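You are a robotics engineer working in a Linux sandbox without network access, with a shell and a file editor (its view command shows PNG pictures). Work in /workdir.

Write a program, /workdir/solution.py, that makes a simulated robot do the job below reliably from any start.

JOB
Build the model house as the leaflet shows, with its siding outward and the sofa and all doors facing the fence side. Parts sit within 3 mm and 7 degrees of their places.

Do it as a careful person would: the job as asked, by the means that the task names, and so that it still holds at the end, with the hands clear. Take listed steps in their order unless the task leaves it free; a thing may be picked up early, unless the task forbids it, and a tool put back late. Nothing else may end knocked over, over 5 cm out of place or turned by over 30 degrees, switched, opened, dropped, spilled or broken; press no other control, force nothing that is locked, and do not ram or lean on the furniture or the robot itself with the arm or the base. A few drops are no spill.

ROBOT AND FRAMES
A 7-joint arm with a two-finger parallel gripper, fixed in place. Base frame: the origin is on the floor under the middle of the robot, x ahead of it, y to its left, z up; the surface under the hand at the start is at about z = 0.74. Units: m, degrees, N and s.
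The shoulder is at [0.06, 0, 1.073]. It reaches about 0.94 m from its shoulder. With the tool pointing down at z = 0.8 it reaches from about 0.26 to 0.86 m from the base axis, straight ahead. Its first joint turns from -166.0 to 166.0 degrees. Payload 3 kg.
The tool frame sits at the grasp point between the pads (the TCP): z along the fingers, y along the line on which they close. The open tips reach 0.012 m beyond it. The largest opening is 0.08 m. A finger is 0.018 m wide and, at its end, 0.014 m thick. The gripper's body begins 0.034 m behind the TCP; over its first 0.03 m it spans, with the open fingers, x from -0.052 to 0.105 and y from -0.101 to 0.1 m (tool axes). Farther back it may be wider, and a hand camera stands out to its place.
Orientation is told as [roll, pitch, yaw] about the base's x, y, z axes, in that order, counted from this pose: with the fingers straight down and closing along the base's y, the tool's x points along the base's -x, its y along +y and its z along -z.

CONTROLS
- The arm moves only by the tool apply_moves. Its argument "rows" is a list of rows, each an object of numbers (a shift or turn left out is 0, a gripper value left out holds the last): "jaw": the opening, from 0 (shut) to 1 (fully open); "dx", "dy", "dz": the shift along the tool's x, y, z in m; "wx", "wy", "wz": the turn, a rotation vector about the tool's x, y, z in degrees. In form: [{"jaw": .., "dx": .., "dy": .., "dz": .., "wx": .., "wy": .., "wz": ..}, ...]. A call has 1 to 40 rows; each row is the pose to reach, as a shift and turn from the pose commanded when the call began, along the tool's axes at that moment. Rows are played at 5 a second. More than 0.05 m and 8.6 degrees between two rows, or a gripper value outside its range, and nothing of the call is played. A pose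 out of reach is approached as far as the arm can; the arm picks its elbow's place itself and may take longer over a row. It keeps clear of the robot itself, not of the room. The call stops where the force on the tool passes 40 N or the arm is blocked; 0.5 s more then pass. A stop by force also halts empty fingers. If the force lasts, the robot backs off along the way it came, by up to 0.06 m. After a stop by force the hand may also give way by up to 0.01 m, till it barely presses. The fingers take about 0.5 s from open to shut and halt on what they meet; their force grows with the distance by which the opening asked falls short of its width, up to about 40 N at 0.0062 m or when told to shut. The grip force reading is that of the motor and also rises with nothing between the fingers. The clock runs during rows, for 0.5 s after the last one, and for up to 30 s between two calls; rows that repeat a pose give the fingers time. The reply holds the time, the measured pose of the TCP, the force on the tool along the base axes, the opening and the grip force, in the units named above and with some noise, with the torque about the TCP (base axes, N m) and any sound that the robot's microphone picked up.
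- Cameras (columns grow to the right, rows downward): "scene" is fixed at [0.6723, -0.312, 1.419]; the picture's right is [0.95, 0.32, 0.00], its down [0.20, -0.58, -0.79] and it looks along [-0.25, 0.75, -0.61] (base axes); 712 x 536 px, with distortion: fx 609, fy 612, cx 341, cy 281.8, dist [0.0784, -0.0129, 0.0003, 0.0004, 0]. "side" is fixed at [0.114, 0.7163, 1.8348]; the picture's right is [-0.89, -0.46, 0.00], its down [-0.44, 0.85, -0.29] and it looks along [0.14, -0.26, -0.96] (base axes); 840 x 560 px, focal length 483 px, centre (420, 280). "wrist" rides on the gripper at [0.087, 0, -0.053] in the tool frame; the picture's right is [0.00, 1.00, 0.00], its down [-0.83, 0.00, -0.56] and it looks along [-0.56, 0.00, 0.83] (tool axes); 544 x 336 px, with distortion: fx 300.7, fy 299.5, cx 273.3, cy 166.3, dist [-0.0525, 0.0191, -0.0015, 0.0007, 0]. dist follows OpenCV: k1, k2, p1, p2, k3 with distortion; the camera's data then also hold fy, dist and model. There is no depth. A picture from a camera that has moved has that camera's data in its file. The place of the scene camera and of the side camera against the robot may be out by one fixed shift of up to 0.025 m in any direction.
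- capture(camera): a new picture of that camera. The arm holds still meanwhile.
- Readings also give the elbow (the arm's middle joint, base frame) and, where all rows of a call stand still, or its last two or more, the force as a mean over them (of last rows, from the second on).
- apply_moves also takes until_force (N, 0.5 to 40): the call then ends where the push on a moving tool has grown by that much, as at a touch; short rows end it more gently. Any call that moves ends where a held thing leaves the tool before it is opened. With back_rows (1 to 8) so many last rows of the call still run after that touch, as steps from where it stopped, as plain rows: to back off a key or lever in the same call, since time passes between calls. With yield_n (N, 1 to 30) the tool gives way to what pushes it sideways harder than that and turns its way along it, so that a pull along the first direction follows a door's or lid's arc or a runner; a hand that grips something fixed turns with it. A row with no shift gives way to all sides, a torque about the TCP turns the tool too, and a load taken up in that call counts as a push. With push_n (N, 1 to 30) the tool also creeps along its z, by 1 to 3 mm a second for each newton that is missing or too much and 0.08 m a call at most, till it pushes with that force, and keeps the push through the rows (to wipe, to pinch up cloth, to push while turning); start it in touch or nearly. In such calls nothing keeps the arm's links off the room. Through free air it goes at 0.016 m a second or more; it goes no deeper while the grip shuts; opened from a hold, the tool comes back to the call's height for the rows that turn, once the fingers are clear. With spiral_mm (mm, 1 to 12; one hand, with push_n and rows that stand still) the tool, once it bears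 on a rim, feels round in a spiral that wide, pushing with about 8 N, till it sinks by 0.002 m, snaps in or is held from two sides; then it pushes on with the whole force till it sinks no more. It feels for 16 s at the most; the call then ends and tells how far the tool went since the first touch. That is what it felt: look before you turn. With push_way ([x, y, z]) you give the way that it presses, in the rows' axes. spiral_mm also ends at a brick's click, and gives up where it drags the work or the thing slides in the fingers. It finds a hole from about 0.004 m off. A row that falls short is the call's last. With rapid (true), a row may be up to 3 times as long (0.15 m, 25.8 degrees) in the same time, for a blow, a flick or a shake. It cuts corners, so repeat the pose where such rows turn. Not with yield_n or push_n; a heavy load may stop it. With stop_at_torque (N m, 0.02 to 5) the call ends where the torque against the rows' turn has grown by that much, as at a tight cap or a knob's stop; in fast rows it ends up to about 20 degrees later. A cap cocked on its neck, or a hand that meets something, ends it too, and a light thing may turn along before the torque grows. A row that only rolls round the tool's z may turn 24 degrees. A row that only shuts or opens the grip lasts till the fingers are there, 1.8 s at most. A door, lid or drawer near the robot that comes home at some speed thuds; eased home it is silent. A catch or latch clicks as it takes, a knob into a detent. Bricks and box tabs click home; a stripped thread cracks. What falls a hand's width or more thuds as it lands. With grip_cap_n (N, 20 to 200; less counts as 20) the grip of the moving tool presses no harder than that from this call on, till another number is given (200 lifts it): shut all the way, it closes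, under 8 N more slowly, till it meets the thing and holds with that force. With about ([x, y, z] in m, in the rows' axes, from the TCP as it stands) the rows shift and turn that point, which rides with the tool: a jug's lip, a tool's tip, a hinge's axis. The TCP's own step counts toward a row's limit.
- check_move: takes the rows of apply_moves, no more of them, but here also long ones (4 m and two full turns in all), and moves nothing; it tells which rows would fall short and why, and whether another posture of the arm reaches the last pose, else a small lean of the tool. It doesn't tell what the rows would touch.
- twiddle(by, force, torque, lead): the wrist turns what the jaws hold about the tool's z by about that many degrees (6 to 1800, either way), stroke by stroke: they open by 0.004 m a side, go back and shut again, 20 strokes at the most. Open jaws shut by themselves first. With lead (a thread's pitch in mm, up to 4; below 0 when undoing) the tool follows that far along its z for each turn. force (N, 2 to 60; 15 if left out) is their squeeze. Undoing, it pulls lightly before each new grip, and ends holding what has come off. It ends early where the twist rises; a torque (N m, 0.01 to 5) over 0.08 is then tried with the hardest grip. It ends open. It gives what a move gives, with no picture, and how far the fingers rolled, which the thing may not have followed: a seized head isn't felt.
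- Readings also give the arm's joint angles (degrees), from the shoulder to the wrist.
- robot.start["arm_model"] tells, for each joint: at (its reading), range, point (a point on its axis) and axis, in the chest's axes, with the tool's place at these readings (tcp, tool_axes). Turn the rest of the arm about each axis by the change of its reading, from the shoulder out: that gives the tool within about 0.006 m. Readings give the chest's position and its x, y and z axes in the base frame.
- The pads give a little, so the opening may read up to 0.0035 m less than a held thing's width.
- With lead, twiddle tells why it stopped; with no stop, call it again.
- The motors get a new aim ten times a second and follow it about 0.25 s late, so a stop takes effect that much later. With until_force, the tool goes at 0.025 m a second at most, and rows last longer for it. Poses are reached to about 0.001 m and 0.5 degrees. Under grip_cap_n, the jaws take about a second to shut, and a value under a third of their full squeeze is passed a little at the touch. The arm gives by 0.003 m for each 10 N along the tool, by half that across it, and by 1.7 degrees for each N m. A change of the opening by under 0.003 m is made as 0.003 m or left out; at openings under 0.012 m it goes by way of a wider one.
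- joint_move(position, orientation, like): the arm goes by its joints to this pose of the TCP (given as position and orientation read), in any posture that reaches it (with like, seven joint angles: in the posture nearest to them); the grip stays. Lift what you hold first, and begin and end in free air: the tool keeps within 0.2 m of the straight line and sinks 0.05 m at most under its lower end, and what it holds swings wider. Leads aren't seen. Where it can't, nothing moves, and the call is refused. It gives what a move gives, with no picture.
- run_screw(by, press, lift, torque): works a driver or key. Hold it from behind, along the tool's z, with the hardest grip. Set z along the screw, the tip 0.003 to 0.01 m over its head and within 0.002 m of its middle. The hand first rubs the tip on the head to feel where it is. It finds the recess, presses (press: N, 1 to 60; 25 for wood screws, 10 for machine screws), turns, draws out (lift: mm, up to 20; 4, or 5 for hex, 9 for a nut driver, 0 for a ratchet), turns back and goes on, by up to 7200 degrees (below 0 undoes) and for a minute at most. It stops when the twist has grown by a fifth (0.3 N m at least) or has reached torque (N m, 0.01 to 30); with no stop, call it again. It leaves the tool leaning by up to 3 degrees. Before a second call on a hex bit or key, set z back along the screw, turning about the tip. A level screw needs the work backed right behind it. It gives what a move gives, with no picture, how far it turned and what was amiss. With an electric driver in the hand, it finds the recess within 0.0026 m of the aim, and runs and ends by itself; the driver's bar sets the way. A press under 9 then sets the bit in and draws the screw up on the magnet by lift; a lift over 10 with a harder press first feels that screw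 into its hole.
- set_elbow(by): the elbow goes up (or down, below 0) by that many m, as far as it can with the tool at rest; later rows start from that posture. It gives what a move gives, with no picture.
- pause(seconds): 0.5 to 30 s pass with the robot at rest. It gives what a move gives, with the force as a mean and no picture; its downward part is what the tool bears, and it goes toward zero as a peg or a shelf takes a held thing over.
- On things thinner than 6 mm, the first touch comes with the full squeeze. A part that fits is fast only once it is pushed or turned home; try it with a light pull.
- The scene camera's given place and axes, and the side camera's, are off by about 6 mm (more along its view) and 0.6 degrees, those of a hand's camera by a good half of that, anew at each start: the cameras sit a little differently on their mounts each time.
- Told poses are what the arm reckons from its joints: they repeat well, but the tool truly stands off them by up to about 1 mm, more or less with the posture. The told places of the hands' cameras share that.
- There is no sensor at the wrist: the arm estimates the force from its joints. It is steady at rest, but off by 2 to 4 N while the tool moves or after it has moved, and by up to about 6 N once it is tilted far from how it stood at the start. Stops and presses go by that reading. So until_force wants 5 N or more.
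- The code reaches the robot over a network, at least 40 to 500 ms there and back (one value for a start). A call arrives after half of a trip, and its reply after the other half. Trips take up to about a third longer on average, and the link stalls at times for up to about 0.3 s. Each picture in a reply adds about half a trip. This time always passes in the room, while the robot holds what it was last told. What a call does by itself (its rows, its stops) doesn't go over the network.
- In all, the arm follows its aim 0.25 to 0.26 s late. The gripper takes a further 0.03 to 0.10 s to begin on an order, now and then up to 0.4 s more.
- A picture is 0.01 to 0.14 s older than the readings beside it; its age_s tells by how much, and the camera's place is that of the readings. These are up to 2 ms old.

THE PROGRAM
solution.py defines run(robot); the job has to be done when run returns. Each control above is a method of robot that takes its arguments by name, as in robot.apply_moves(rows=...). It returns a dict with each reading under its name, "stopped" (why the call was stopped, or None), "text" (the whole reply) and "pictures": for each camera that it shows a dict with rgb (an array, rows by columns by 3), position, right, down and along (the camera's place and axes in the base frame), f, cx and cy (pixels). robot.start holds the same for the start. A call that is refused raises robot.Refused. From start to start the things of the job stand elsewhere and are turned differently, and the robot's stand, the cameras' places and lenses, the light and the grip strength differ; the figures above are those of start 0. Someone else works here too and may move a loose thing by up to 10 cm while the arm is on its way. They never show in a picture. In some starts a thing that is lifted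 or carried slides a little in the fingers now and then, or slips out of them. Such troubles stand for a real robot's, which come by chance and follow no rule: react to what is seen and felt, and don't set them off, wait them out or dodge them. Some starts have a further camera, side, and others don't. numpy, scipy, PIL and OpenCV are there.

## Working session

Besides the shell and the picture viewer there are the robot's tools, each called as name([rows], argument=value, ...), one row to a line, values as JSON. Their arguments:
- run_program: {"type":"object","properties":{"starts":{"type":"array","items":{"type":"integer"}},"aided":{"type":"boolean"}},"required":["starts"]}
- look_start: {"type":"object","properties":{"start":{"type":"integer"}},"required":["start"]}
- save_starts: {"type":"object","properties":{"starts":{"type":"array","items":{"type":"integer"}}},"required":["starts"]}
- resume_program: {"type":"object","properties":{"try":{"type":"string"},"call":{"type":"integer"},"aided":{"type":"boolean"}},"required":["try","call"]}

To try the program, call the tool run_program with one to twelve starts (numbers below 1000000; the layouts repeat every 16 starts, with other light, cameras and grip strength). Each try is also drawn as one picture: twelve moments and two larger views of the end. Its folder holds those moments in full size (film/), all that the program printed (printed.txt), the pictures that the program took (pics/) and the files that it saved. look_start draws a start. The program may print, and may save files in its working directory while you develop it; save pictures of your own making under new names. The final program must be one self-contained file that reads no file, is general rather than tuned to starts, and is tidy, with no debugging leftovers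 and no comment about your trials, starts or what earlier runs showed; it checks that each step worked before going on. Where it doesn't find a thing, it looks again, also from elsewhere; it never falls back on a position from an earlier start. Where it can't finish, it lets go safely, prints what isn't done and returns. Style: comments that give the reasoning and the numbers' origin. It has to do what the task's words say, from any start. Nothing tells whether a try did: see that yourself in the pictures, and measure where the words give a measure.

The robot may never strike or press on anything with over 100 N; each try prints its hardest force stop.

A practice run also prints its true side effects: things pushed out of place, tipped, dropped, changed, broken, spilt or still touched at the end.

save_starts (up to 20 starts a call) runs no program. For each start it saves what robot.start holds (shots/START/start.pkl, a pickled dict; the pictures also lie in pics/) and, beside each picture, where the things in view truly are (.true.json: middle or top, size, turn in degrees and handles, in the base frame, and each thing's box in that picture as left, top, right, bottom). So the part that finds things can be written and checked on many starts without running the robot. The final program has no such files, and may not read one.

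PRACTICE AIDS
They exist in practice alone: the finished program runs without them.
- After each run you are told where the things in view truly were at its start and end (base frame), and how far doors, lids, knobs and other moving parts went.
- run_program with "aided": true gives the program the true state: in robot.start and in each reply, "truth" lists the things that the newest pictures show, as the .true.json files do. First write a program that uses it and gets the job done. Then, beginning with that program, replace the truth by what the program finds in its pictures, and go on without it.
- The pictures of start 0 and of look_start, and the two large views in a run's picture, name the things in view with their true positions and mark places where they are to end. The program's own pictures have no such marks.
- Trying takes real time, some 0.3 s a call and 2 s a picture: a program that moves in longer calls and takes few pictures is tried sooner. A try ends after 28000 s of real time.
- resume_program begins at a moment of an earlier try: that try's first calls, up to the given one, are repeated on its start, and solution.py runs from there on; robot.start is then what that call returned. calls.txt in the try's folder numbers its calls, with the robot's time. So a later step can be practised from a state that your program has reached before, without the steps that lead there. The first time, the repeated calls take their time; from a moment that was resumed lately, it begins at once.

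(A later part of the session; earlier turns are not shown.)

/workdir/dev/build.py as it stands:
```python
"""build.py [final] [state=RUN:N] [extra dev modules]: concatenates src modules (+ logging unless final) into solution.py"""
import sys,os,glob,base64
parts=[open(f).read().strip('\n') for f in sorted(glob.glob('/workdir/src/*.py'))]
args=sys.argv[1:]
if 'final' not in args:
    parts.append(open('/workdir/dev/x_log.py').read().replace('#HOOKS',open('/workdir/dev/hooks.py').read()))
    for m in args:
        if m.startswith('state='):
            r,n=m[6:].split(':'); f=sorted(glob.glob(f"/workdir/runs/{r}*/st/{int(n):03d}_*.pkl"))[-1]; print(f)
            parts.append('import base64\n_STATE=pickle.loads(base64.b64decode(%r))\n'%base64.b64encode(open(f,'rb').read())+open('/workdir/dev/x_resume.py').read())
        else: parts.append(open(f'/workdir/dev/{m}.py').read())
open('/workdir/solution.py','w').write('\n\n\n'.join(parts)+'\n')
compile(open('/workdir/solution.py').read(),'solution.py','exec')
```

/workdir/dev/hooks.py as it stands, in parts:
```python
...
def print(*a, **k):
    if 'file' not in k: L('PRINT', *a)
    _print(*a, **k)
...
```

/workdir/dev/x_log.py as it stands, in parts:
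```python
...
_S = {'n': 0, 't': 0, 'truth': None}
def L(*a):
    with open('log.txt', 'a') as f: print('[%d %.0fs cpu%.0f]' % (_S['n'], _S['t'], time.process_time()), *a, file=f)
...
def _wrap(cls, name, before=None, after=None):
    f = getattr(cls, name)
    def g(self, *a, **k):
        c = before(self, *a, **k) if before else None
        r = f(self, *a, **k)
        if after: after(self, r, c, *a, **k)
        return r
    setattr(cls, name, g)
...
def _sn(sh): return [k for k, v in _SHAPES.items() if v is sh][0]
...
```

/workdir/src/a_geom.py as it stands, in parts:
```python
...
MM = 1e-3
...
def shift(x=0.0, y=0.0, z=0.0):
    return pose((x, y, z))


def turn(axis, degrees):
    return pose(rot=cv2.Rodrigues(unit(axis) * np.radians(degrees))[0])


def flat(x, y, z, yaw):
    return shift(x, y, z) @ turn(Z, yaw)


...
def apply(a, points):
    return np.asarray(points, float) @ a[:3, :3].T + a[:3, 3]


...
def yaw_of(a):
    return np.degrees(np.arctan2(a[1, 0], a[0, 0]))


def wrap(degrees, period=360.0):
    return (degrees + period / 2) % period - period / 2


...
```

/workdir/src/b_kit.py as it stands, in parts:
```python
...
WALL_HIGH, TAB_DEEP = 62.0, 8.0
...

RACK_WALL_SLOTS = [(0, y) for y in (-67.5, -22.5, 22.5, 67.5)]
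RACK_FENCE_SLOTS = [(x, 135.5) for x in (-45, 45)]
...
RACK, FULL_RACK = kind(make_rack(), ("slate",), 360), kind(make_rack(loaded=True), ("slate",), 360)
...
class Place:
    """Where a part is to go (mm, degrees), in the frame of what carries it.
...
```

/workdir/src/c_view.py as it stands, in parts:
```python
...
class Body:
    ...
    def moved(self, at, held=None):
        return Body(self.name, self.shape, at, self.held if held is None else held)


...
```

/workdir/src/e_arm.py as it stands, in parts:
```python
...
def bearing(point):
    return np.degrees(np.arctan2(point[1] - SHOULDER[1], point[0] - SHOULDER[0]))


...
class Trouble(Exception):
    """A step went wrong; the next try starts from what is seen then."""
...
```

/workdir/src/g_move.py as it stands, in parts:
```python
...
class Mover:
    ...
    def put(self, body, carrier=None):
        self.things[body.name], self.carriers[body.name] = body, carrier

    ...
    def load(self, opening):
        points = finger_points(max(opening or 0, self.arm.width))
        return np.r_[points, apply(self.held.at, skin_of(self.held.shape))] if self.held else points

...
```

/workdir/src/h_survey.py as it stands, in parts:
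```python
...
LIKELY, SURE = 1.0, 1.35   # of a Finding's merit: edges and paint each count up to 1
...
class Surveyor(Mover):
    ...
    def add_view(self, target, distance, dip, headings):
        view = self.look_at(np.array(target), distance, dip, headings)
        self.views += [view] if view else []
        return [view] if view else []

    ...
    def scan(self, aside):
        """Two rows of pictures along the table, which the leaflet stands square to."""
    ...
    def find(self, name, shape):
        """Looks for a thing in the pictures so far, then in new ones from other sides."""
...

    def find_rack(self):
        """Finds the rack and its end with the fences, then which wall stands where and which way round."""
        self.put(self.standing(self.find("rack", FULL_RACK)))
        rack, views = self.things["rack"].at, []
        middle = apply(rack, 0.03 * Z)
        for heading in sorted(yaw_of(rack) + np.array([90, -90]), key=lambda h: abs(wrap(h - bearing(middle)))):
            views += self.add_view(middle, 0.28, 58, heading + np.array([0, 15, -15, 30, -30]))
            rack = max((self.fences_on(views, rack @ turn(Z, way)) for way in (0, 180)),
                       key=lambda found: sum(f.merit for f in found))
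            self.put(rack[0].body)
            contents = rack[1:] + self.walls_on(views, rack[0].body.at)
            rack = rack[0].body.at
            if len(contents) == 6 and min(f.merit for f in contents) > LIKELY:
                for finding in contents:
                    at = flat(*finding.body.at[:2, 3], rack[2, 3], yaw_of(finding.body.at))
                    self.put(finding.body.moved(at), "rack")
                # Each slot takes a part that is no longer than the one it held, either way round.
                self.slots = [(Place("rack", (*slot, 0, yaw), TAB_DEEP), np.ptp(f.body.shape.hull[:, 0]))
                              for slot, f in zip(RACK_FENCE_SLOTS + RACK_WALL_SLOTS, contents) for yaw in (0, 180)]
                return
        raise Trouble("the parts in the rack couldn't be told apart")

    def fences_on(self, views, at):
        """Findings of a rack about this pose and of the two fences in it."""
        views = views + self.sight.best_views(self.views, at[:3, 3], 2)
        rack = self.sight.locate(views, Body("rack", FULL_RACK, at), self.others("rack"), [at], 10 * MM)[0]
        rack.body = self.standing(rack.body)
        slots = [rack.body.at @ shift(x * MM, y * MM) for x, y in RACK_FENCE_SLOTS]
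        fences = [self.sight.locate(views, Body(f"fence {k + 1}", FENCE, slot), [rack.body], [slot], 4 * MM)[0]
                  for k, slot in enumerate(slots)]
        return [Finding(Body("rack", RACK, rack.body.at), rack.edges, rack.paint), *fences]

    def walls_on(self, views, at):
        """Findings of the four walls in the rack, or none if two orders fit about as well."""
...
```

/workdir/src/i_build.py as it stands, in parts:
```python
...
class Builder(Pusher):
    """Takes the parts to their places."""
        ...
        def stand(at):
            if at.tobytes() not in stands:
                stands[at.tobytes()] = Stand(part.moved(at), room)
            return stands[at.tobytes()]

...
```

```bash
cd /workdir; PYTHONPATH=. python - <<'EOF'
from dev.ed import *
f='src/h_survey.py'
cut(f,'    def find_rack(self):','    def fences_on(self, views, at):','''    def find_rack(self):
        for aside in (30, -30, None):
            self.put(self.find("rack", FULL_RACK))
            if self.read_rack():
                return
            if aside:
                self.scan(aside)
        raise Trouble("the parts in the rack couldn't be told apart")

    def read_rack(self):
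        """Finds the rack's end with the fences, then which wall stands where and which way round."""
        rack, views = self.things["rack"].at, []
        middle = apply(rack, 0.03 * Z)
        for heading in sorted(yaw_of(rack) + np.array([90, -90]), key=lambda h: abs(wrap(h - bearing(middle)))):
            views += self.add_view(middle, 0.28, 58, heading + np.array([0, 15, -15, 30, -30]))
            # The walls stand evenly spaced, so a rack that is one slot out looks nearly right; its fences don't.
            starts = [rack @ shift(y=slots * RACK_PITCH * MM) @ turn(Z, way) for slots in (0, 1, -1) for way in (0, 180)]
            stand, *fences = max((self.fences_on(views, at) for at in starts),
                                 key=lambda found: sum(f.merit for f in found))
            self.put(stand.body)
            rack = stand.body.at
            contents = fences + self.walls_on(views, rack)
            if len(contents) == 6 and min(f.merit for f in contents) > LIKELY:
                for finding in contents:
                    at = flat(*finding.body.at[:2, 3], rack[2, 3], yaw_of(finding.body.at))
                    self.put(finding.body.moved(at), "rack")
                # Each slot takes a part that is no longer than the one it held, either way round.
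                self.slots = [(Place("rack", (*slot, 0, yaw), TAB_DEEP), np.ptp(f.body.shape.hull[:, 0]))
                              for slot, f in zip(RACK_FENCE_SLOTS + RACK_WALL_SLOTS, contents) for yaw in (0, 180)]
                return True
        return False

''')
sub('src/b_kit.py','RACK_WALL_SLOTS = [(0, y) for y in (-67.5, -22.5, 22.5, 67.5)]','RACK_PITCH = 45.0\nRACK_WALL_SLOTS = [(0, k * RACK_PITCH) for k in (-1.5, -0.5, 0.5, 1.5)]')
EOF
sed -n '/def find_rack/,/def walls_on/p' src/h_survey.py; cat src/g_move.py; cat dev/x_log.py; cat dev/hooks.py
```

```text
    def find_rack(self):
        for aside in (30, -30, None):
            self.put(self.find("rack", FULL_RACK))
            if self.read_rack():
                return
            if aside:
                self.scan(aside)
        raise Trouble("the parts in the rack couldn't be told apart")

    def read_rack(self):
        """Finds the rack's end with the fences, then which wall stands where and which way round."""
        rack, views = self.things["rack"].at, []
        middle = apply(rack, 0.03 * Z)
        for heading in sorted(yaw_of(rack) + np.array([90, -90]), key=lambda h: abs(wrap(h - bearing(middle)))):
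            views += self.add_view(middle, 0.28, 58, heading + np.array([0, 15, -15, 30, -30]))
            # The walls stand evenly spaced, so a rack that is one slot out looks nearly right; its fences don't.
            starts = [rack @ shift(y=slots * RACK_PITCH * MM) @ turn(Z, way) for slots in (0, 1, -1) for way in (0, 180)]
            stand, *fences = max((self.fences_on(views, at) for at in starts),
                                 key=lambda found: sum(f.merit for f in found))
            self.put(stand.body)
            rack = stand.body.at
            contents = fences + self.walls_on(views, rack)
            if len(contents) == 6 and min(f.merit for f in contents) > LIKELY:
                for finding in contents:
                    at = flat(*finding.body.at[:2, 3], rack[2, 3], yaw_of(finding.body.at))
                    self.put(finding.body.moved(at), "rack")
                # Each slot takes a part that is no longer than the one it held, either way round.
                self.slots = [(Place("rack", (*slot, 0, yaw), TAB_DEEP), np.ptp(f.body.shape.hull[:, 0]))
                              for slot, f in zip(RACK_FENCE_SLOTS + RACK_WALL_SLOTS, contents) for yaw in (0, 180)]
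                return True
        return False

    def fences_on(self, views, at):
        """Findings of a rack about this pose and of the two fences in it."""
        views = views + self.sight.best_views(self.views, at[:3, 3], 2)
        rack = self.sight.locate(views, Body("rack", FULL_RACK, at), self.others("rack"), [at], 10 * MM)[0]
        rack.body = self.standing(rack.body)
        slots = [rack.body.at @ shift(x * MM, y * MM) for x, y in RACK_FENCE_SLOTS]
        fences = [self.sight.locate(views, Body(f"fence {k + 1}", FENCE, slot), [rack.body], [slot], 4 * MM)[0]
                  for k, slot in enumerate(slots)]
        return [Finding(Body("rack", RACK, rack.body.at), rack.edges, rack.paint), *fences]

    def walls_on(self, views, at):
# ---------------------------------------------------------------- moving among the things

TABLE = 0.74          # roughly; it is measured on the base
CLEAR = 0.02          # kept round the hand and its load on the way
TIGHT = (12 * MM, 7 * MM, 3.5 * MM)   # and what has to do where there is no such way
BUMP = 15             # N; the force reading drifts by up to 6 N as the tool turns
TALLEST = {"thing": 0.30, "part": 0.09, "loose part": 0.06}   # leaflet, wall in the rack, roof


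class Mover:
    """Knows what lies where, and moves the hand among it."""

    def __init__(self, robot):
        self.arm, self.sight = Arm(robot), Tracer()
        self.things, self.carriers = {}, {}
        self.table, self.top = TABLE, None
        self.unknown = TALLEST["thing"]   # up to this height something unknown may stand anywhere
        self.held = None
        self.lost = {}   # parts that aren't where they were, at their last known poses

    def put(self, body, carrier=None):
        self.things[body.name], self.carriers[body.name] = body, carrier

    def follow(self, body):
        """Takes a new pose of a known thing; what it carries moves along."""
        move = body.at @ inv(self.things[body.name].at)
        self.things[body.name] = body
        for rider in list(self.things.values()):
            if self.carriers[rider.name] == body.name:
                self.follow(rider.moved(move @ rider.at))

    def others(self, name=None):
        """All that may hide the named thing."""
        return [b for b in [*self.things.values(), self.held] if b and b.name != name]

    def room(self, without=None, unknown=0.0):
        return Room([b for b in self.things.values() if b.name != without], self.table + unknown)

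    def load(self, opening):
        points = finger_points(max(opening or 0, self.arm.width))
        return np.r_[points, apply(self.held.at, skin_of(self.held.shape))] if self.held else points

    def margin(self):
        """A lost part may lie on top of anything."""
        return TALLEST["loose part"] if self.lost else CLEAR

    def way_to(self, target, opening, margin):
        """Up, across and down, no higher than the things in between require; None if there is none."""
        room, load, start = self.room(unknown=self.unknown), self.load(opening), self.arm.aim
        for level in np.arange(min(start[2, 3], target[2, 3]), self.table + 0.45, 0.015):
            path = swing(*(raised(p, max(0, level - p[2, 3])) for p in (start, target)))
            if room.passes(path, load, margin):
                return [*path, target]
        return None

    def go_straight(self, target, opening):
        """Tells whether it got there. Where the way is tight, as by the wall, the hand creeps and feels."""
        path = self.way_to(target, opening, self.margin())
        if path:
            return self.arm.go(path, opening)
        path = next(filter(None, (self.way_to(target, opening, margin) for margin in TIGHT)), None)
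        return path and self.arm.go(path, opening, row=0.01, until_force=BUMP)

    def high_over(self, tool):
        """The tool upright and above everything, drawn in to where the arm has room all round."""
        offset = tool[:3, 3] - SHOULDER
        point = SHOULDER + offset * min(1, 0.6 / np.linalg.norm(offset))
        point[2] = self.table + TALLEST["thing"] + 0.1
        return with_stance(point, (np.clip(stance(tool)[0], -100, 190), 0, 0))

    def travel(self, target, opening=None):
        """Where the straight way fails, the arm goes by its joints, high above everything."""
        self.arm.raise_elbow()
        if self.go_straight(target, opening):
            return
        high = self.high_over(self.arm.aim)
        if not self.go_straight(high, None):
            self.arm.go([raised(self.arm.aim, (high - self.arm.aim)[2, 3])])
        if not (self.arm.jump(self.high_over(target)) and self.go_straight(target, opening)):
            raise Trouble("the arm can't get there")

    def look_at(self, target, distance, dip, headings):
        """A picture of a point, from the first of these headings that the arm has room for; or None.

        Where none has, the camera goes higher, lower and farther off.
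        """
        room, load = self.room(unknown=self.unknown), self.load(FULL_OPENING)
        for farther, give in ((0, 8), (0.04, 16), (0.1, 25)):
            for steeper, heading in itertools.product((0, give, -give), headings):
                tool = aimed(target, heading, dip + steeper, distance + farther)
                if joint_room(reach_for(tool)[0]) > 8 and room.passes([tool], load, self.margin()):
                    self.travel(tool, None if self.held else FULL_OPENING)
                    return self.arm.look()
        return None
# ---- development logging
import pickle, time, traceback, os
_LOG = []
_S = {'n': 0, 't': 0, 'truth': None}
def L(*a):
    with open('log.txt', 'a') as f: print('[%d %.0fs cpu%.0f]' % (_S['n'], _S['t'], time.process_time()), *a, file=f)
def fmt(a):
    s = step_of(a); return ' '.join('%.1f' % v for v in np.r_[s[:3] * 1000, np.degrees(s[3:])])
class _R:
    def __init__(s, r): s.r = r; s.start = r.start; s.Refused = r.Refused
    def __getattr__(s, k):
        f = getattr(s.r, k)
        def g(**kw):
            _S['n'] += 1
            try: rep = f(**kw)
            except s.r.Refused as e: L('REFUSED', k, e); raise
            if rep.get('t'): _S['t'] = rep['t']
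            if k == 'capture':
                _S['truth'] = rep.get('truth'); _S['pic'] = _S['n']
            else:
                extra = {a: b for a, b in kw.items() if a != 'rows'}
                txt = rep['text']; snd = [l for l in txt.split('\n') if 'sound' in l.lower() or 'heard' in l.lower()]
                if k != 'apply_moves' or (rep['stopped'] and 'as much as was asked' not in rep['stopped']) or snd or 'short' in txt:
                    L('  call', k, extra if k != 'joint_move' else '', 'stopped:', rep['stopped'], snd, 'F', rep.get('ft_force'), 'w', rep.get('grip_width'), 'j', rep.get('joint angles'), txt[:200] if 'short' in txt else '')
                with open('calls.log', 'a') as fh: print(_S['n'], k, extra, len(kw.get('rows', [])), rep['position'], rep['orientation'], rep['ft_force'], rep['grip_width'], rep['gripper_force'], rep['joint angles'], rep['stopped'], file=fh)
            return rep
        return g
def _wrap(cls, name, before=None, after=None):
    f = getattr(cls, name)
    def g(self, *a, **k):
        c = before(self, *a, **k) if before else None
        r = f(self, *a, **k)
        if after: after(self, r, c, *a, **k)
        return r
    setattr(cls, name, g)
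def _F(f): return 'e%.2f p%.2f' % (f.edges, f.paint)
_SHAPES = {**KINDS, 'base': BASE, 'rack': RACK, 'full rack': FULL_RACK, 'leaflet': LEAFLET, 'surroundings': SURROUNDINGS}
def _sn(sh): return [k for k, v in _SHAPES.items() if v is sh][0]
def _dump(b, tag, **more):
    enc = lambda x: x and (x.name, _sn(x.shape), x.at, x.held)
    os.makedirs('st', exist_ok=True)
    pickle.dump(dict(things=[enc(x) for x in b.things.values()], carriers=dict(b.carriers), held=enc(b.held), mount=b.sight.mount, white=b.sight.table_tint,
        table=b.table, built=dict(b.used), done=[x.name for x in b.done], lost=[enc(x) for x in b.lost.values()], slots=[l for _, l in getattr(b, 'slots', [])], **more, width=b.arm.width, skew=b.arm.skew, aim=b.arm.aim, at=b.arm.at, truth=_S['truth'], pic=_S.get('pic'),
        top=b.top.at if b.top else None, ahead=b.arm.told_ahead), open('st/%03d_%s.pkl' % (_S['n'], tag), 'wb'))
def _vs_truth(body, b):
    body = body.moved(inv(b.arm.skew) @ body.at)
    best = None
    for t in _S['truth'] or []:
        if not isinstance(t, dict) or 'centre' not in t: continue
        c = apply(body.at, body.shape.hull); c = (c.min(0) + c.max(0)) / 2 if 0 else apply(body.at, body.shape.middle); d = c - t['centre']
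        if _sn(body.shape).split()[-1] in t['name'] and (best is None or np.linalg.norm(d) < np.linalg.norm(best[0])): best = d, wrap(yaw_of(body.at) - t['yaw'], min(body.shape.period, 180) or 1e-9), t.get('tilt')
    return 'vs truth %s yaw %.1f tilt %s' % (np.round(best[0] * 1000, 1), best[1], best[2]) if best else ''
#HOOKS
_run = run
def run(robot):
    try: _run(_R(robot))
    except Exception: L(traceback.format_exc()); print(traceback.format_exc()[-600:])
    L('END')
_wrap(Surveyor, 'candidates', after=lambda s, r, c, v, name, *a: L('cand', name, [_F(f) for f in r]))
_wrap(Surveyor, 'confirm', after=lambda s, r, c, v, f: L('  confirm', f.body.name, r is not None))
_wrap(Surveyor, 'calibrate', after=lambda s, r, c: L('calibrated', fmt(inv(TOLD_MOUNT) @ s.sight.mount), 'table %.4f' % s.table, _vs_truth(s.things['base'], s)))
_wrap(Surveyor, 'survey', after=lambda s, r, c: (L('surveyed', [(_sn(b.shape), round(wrap(yaw_of(b.at) - yaw_of(s.things['rack'].at)))) for b in s.things.values() if 'wall' in b.name]), _dump(s, 'survey')))
_wrap(Arm, 'jump', before=lambda s, *a: L('GO ROUND'))
def _lean(t): return np.degrees(np.arccos(-t[2, 2] * 0.99999)) * (1 if t[2, 0] > 0 else -1)
def _leg(s, leg, *a):
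    g = leg.grasp; t = leg.start.at @ leg.take.like @ g.tool
    L('TAKE' if g.square is g else 'TAKE PINCH', leg.start.name, 'c%.1f w%.0f a%d at %s lean %.0f j7 %.0f up %s' % (leg.cost, g.width / MM, g.area, np.round(g.tool[:3, 3] / MM), _lean(t), reach_for(t)[0][6], np.round(leg.start.at[2, :3], 2)))
_wrap(Builder, 'take', before=_leg, after=lambda s, r, c, leg, *a: L('  taken w %.1f off %s' % (s.arm.width / MM, fmt(s.held.at @ leg.grasp.tool))))
def _sd(s, place):
    h = s.hold_at(place)
    if h and place.carrier in (None, 'rack') or h and abs(_lean(s.goal(place) @ h.like @ s.leg.grasp.tool)) > 5: L('  TO', place.carrier, np.round(place.at[:2, 3] / MM), 'up', np.round(place.rest[2, :3], 2), 'lean %.0f' % _lean(s.goal(place) @ h.like @ s.leg.grasp.tool))
_wrap(Builder, 'set_down', before=_sd)
_wrap(Builder, 'do', before=lambda s, step: _dump(s, 'do_' + step.name.replace(' ', '_')))
_wrap(Tracker, 'see_part', after=lambda s, r, c, v, n: (L('  see_part', _F(r), fmt(inv(s.things[n].at) @ r.body.at), _vs_truth(r.body, s)), _dump(s, 'part')))
_wrap(Tracker, 'see_stand', before=lambda s, v, n: (s.things[n], _S['n']), after=lambda s, r, c, v, n: L('  see_stand' if c[1] == _S['n'] else '  STAND SOUGHT', n, _F(s.sight.judge(v, s.things[n], s.others(n))), fmt(inv(c[0].at) @ s.things[n].at)))
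_wrap(Finder, 'locate', after=lambda s, r, c, *a, **k: _S.setdefault('found', []).append(r[0]))
def _seen(s, r, c, v, n, p):
    back, *rest = _S['found']; f = max(rest, key=lambda f: f.merit + LEAD / 2 * s.sits(f.body, p))
    L('  PLACED' if r else '  NOT PLACED', n, _F(f), 'v%d back%+.2f' % (len(v), back.merit - f.merit), fmt(inv(s.things[n].at) @ f.body.at), _vs_truth(f.body, s)); len(v) <= 2 and _dump(s, 'placed')
_wrap(Tracker, 'seen_at', before=lambda *a: _S.update(found=[]), after=_seen)
def _after_go(s, r, c, path, opening=None, row=0, **o):
    if o.get('until_force'): L('  push%d' % o['until_force'], 'ok' if r else 'STOP', 'at-end %s F %s' % (np.round((s.at[:3, 3] - path[-1][:3, 3]) * 1000, 1), s.force))
_wrap(Arm, 'go', after=_after_go)
_wrap(Tracker, 'see_held', before=lambda s, v, blocked: s.held, after=lambda s, r, c, v, blocked: (L('  see_held', _F(s.sight.judge([v], s.held, s.others(c.name))), fmt(s.held.at @ inv(c.at)), 'MOVED' if np.abs(apply(s.held.at, c.shape.hull) - apply(c.at, c.shape.hull)).max() > 0.002 else '', _vs_truth(s.held.moved(s.arm.at @ s.held.at), s)), _dump(s, 'held')))
_wrap(Arm, 'feel_down', before=lambda s, *a: s.at, after=lambda s, r, c, *a: L('  SPIRAL', np.round((s.at - c)[:3, 3] * 1000, 1), fmt(inv(c) @ s.at)))
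_wrap(Surveyor, 'fences_on', after=lambda s, r, c, *a: L('  fences_on', [_F(f) for f in r]))
_wrap(Surveyor, 'walls_on', after=lambda s, r, c, *a: L('  walls_on', [_F(f) for f in r]))
_wrap(Arm, 'look', after=lambda s, r, c: setattr(r, 'n', _S['n']))
def _traced(sight, r, c, views, body, others, ground, hints, entry):
    b = _S['b']; L('  trace', body.name, _F(r), np.round(apply(r.body.at, body.shape.middle), 3), 'up', np.round(r.body.at[2, :3], 2), _vs_truth(r.body, b))
    _dump(b, 'trace', views=[(v.n, v.opening) for v in views], old=(body.name, _sn(body.shape), body.at), corner=ground.corner, span=len(ground.low) * CELL / 2, hints=hints, entry=entry, result=r.body.at)
_wrap(Tracer, 'trace', after=_traced)
_wrap(Builder, '__init__', after=lambda s, r, c, robot: _S.update(b=s))
_wrap(Builder, 'finish', after=lambda s, r, c: (L('DONE', len(s.done), 'MB', __import__('resource').getrusage(0).ru_maxrss // 1024), _dump(s, 'end')))
_print = print
def print(*a, **k):
    if 'file' not in k: L('PRINT', *a)
    _print(*a, **k)
_wrap(Pusher, 'pull_rack', before=lambda s: s.things['rack'].at, after=lambda s, r, c: np.abs(c - s.things['rack'].at).max() > 0 and L('PULLED', np.round((s.things['rack'].at - c)[:3, 3] / MM)))
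_wrap(Builder, 'make_room', before=lambda s, part, home: (L('MAKE ROOM', part.name), _dump(s, 'room')))
_wrap(Pusher, 'plan_push', after=lambda s, r, c, part: r and (L('PUSH', part.name, 'by', np.round(r[1] / MM), 'on top' * r[2], 'stance', np.round(stance(r[0]))), _dump(s, 'push')))
_wrap(Arm, 'note', after=lambda s, r, c, reply: setattr(s, 'force', np.array(reply['ft_force'])))
```

```bash
cd /workdir; cat > dev/x_only_survey.py <<'EOF'
_ALL = {}
def _keep(s, r, c):
    for t in _S['truth'] or []:
        if isinstance(t, dict) and 'centre' in t: _ALL[t['name']] = t
_wrap(Arm, 'look', after=_keep)
def _check(s):
    bad = []
    for b in s.things.values():
        if b.name in ('surroundings', 'leaflet'): continue
        mid = apply(b.at, b.shape.middle)
        ts = [t for t in _ALL.values() if _sn(b.shape).split()[-1] in t['name']]
        if not ts: L('CHECK', b.name, 'no truth'); continue
        t = min(ts, key=lambda t: np.linalg.norm((mid - t['centre'])[:2]))
        d = np.linalg.norm((mid - t['centre'])[:2]) * 1000; y = wrap(yaw_of(b.at) - t['yaw'], b.shape.period or 1e-9)
        L('CHECK', b.name, '|', _sn(b.shape), '|', t['name'], '| %.1f mm %.1f deg' % (d, y), 'BAD' if d > 4 or abs(y) > 8 else '')
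Builder.build = _check
EOF
python dev/build.py x_only_survey; python dev/lint.py 2>&1 | tail -5; python - <<'EOF'
import json,glob
print(json.load(open(glob.glob('/workdir/shots/6/pics/*scene.true.json')[0]))[:30] if isinstance(json.load(open(glob.glob('/workdir/shots/6/pics/*scene.true.json')[0])),list) else list(json.load(open(glob.glob('/workdir/shots/6/pics/*scene.true.json')[0])).items()))
EOF
```

```text
unused local _traced 2778 {'others', 'sight', 'c'}
unused local _keep 2802 {'s', 'r', 'c'}
unused local _check 2806 {'bad'}
default only _after_go opening
default only _after_go row
[('time_s', 0.0), ('things', [{'name': 'garden base', 'centre': [0.56, 0.282, 0.75], 'size': [0.33, 0.21, 0.02], 'yaw': 89.0, 'tilt': 0, 'foot_top_z': [0.74, 0.76], 'box': [255, 150, 436, 295]}, {'name': 'end wall', 'centre': [0.43, 0.623, 0.789], 'size': [0.096, 0.006, 0.078], 'yaw': -90.0, 'tilt': 0, 'foot_top_z': [0.75, 0.827], 'box': [190, 109, 217, 157]}, {'name': 'end wall', 'centre': [0.475, 0.623, 0.789], 'size': [0.096, 0.006, 0.078], 'yaw': -90.0, 'tilt': 0, 'foot_top_z': [0.75, 0.827], 'box': [209, 103, 236, 150]}, {'name': 'window wall', 'centre': [0.52, 0.623, 0.785], 'size': [0.119, 0.006, 0.07], 'yaw': -90.0, 'tilt': 0, 'foot_top_z': [0.75, 0.82], 'box': [226, 94, 257, 146]}, {'name': 'door wall', 'centre': [0.385, 0.623, 0.785], 'size': [0.119, 0.006, 0.07], 'yaw': -90.0, 'tilt': 0, 'foot_top_z': [0.75, 0.82], 'box': [168, 112, 200, 167]}, {'name': 'fence panel', 'centre': [0.588, 0.669, 0.768], 'size': [0.076, 0.005, 0.036], 'yaw': -90.0, 'tilt': 0, 'foot_top_z': [0.75, 0.786], 'box': [251, 94, 269, 121]}, {'name': 'fence panel', 'centre': [0.588, 0.579, 0.768], 'size': [0.076, 0.005, 0.036], 'yaw': -90.0, 'tilt': 0, 'foot_top_z': [0.75, 0.786], 'box': [269, 113, 289,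 141]}, {'name': 'model sofa', 'centre': [0.33, 0.476, 0.753], 'size': [0.044, 0.02, 0.026], 'yaw': -145.0, 'tilt': 0, 'foot_top_z': [0.74, 0.766], 'box': [181, 191, 203, 214]}, {'name': 'model water heater', 'centre': [0.377, 0.317, 0.763], 'size': [0.018, 0.018, 0.047], 'yaw': 32.0, 'tilt': 0, 'foot_top_z': [0.74, 0.787], 'box': [243, 226, 255, 248]}, {'name': 'attic floor', 'centre': [0.612, 0.014, 0.753], 'size': [0.14, 0.1, 0.026], 'yaw': -79.0, 'tilt': 0, 'foot_top_z': [0.74, 0.766], 'box': [400, 258, 500, 337]}, {'name': 'house roof', 'centre': [0.453, 0.022, 0.768], 'size': [0.15, 0.112, 0.056], 'yaw': -3.0, 'tilt': 0, 'foot_top_z': [0.74, 0.796], 'box': [317, 293, 429, 379]}, {'name': 'chimney', 'centre': [0.341, 0.124, 0.761], 'size': [0.017, 0.017, 0.043], 'yaw': -30.0, 'tilt': 0, 'foot_top_z': [0.74, 0.783], 'box': [277, 302, 289, 325]}, {'name': 'model garage', 'centre': [0.575, -0.203, 0.762], 'size': [0.048, 0.066, 0.044], 'yaw': -51.0, 'tilt': 0, 'foot_top_z': [0.74, 0.784], 'box': [505, 363, 552, 425]}, {'name': 'garage roof', 'centre': [0.398, -0.199, 0.748], 'size': [0.054, 0.072, 0.017], 'yaw': -172.0, 'tilt': 0, 'foot_top_z': [0.74, 0.757], 'box': [401, 425, 466, 491]}, {'name': 'model pool', 'centre': [0.351, 0.236, 0.75], 'size': [0.05, 0.05, 0.02], 'yaw': 12.0, 'tilt': 0, 'foot_top_z': [0.74, 0.76], 'box': [243, 260, 272, 288]}, {'name': 'model doghouse', 'centre': [0.735, -0.177, 0.755], 'size': [0.022, 0.028, 0.03], 'yaw': 125.0, 'tilt': 0, 'foot_top_z': [0.74, 0.77], 'box': [576, 324, 597, 349]}])]
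```

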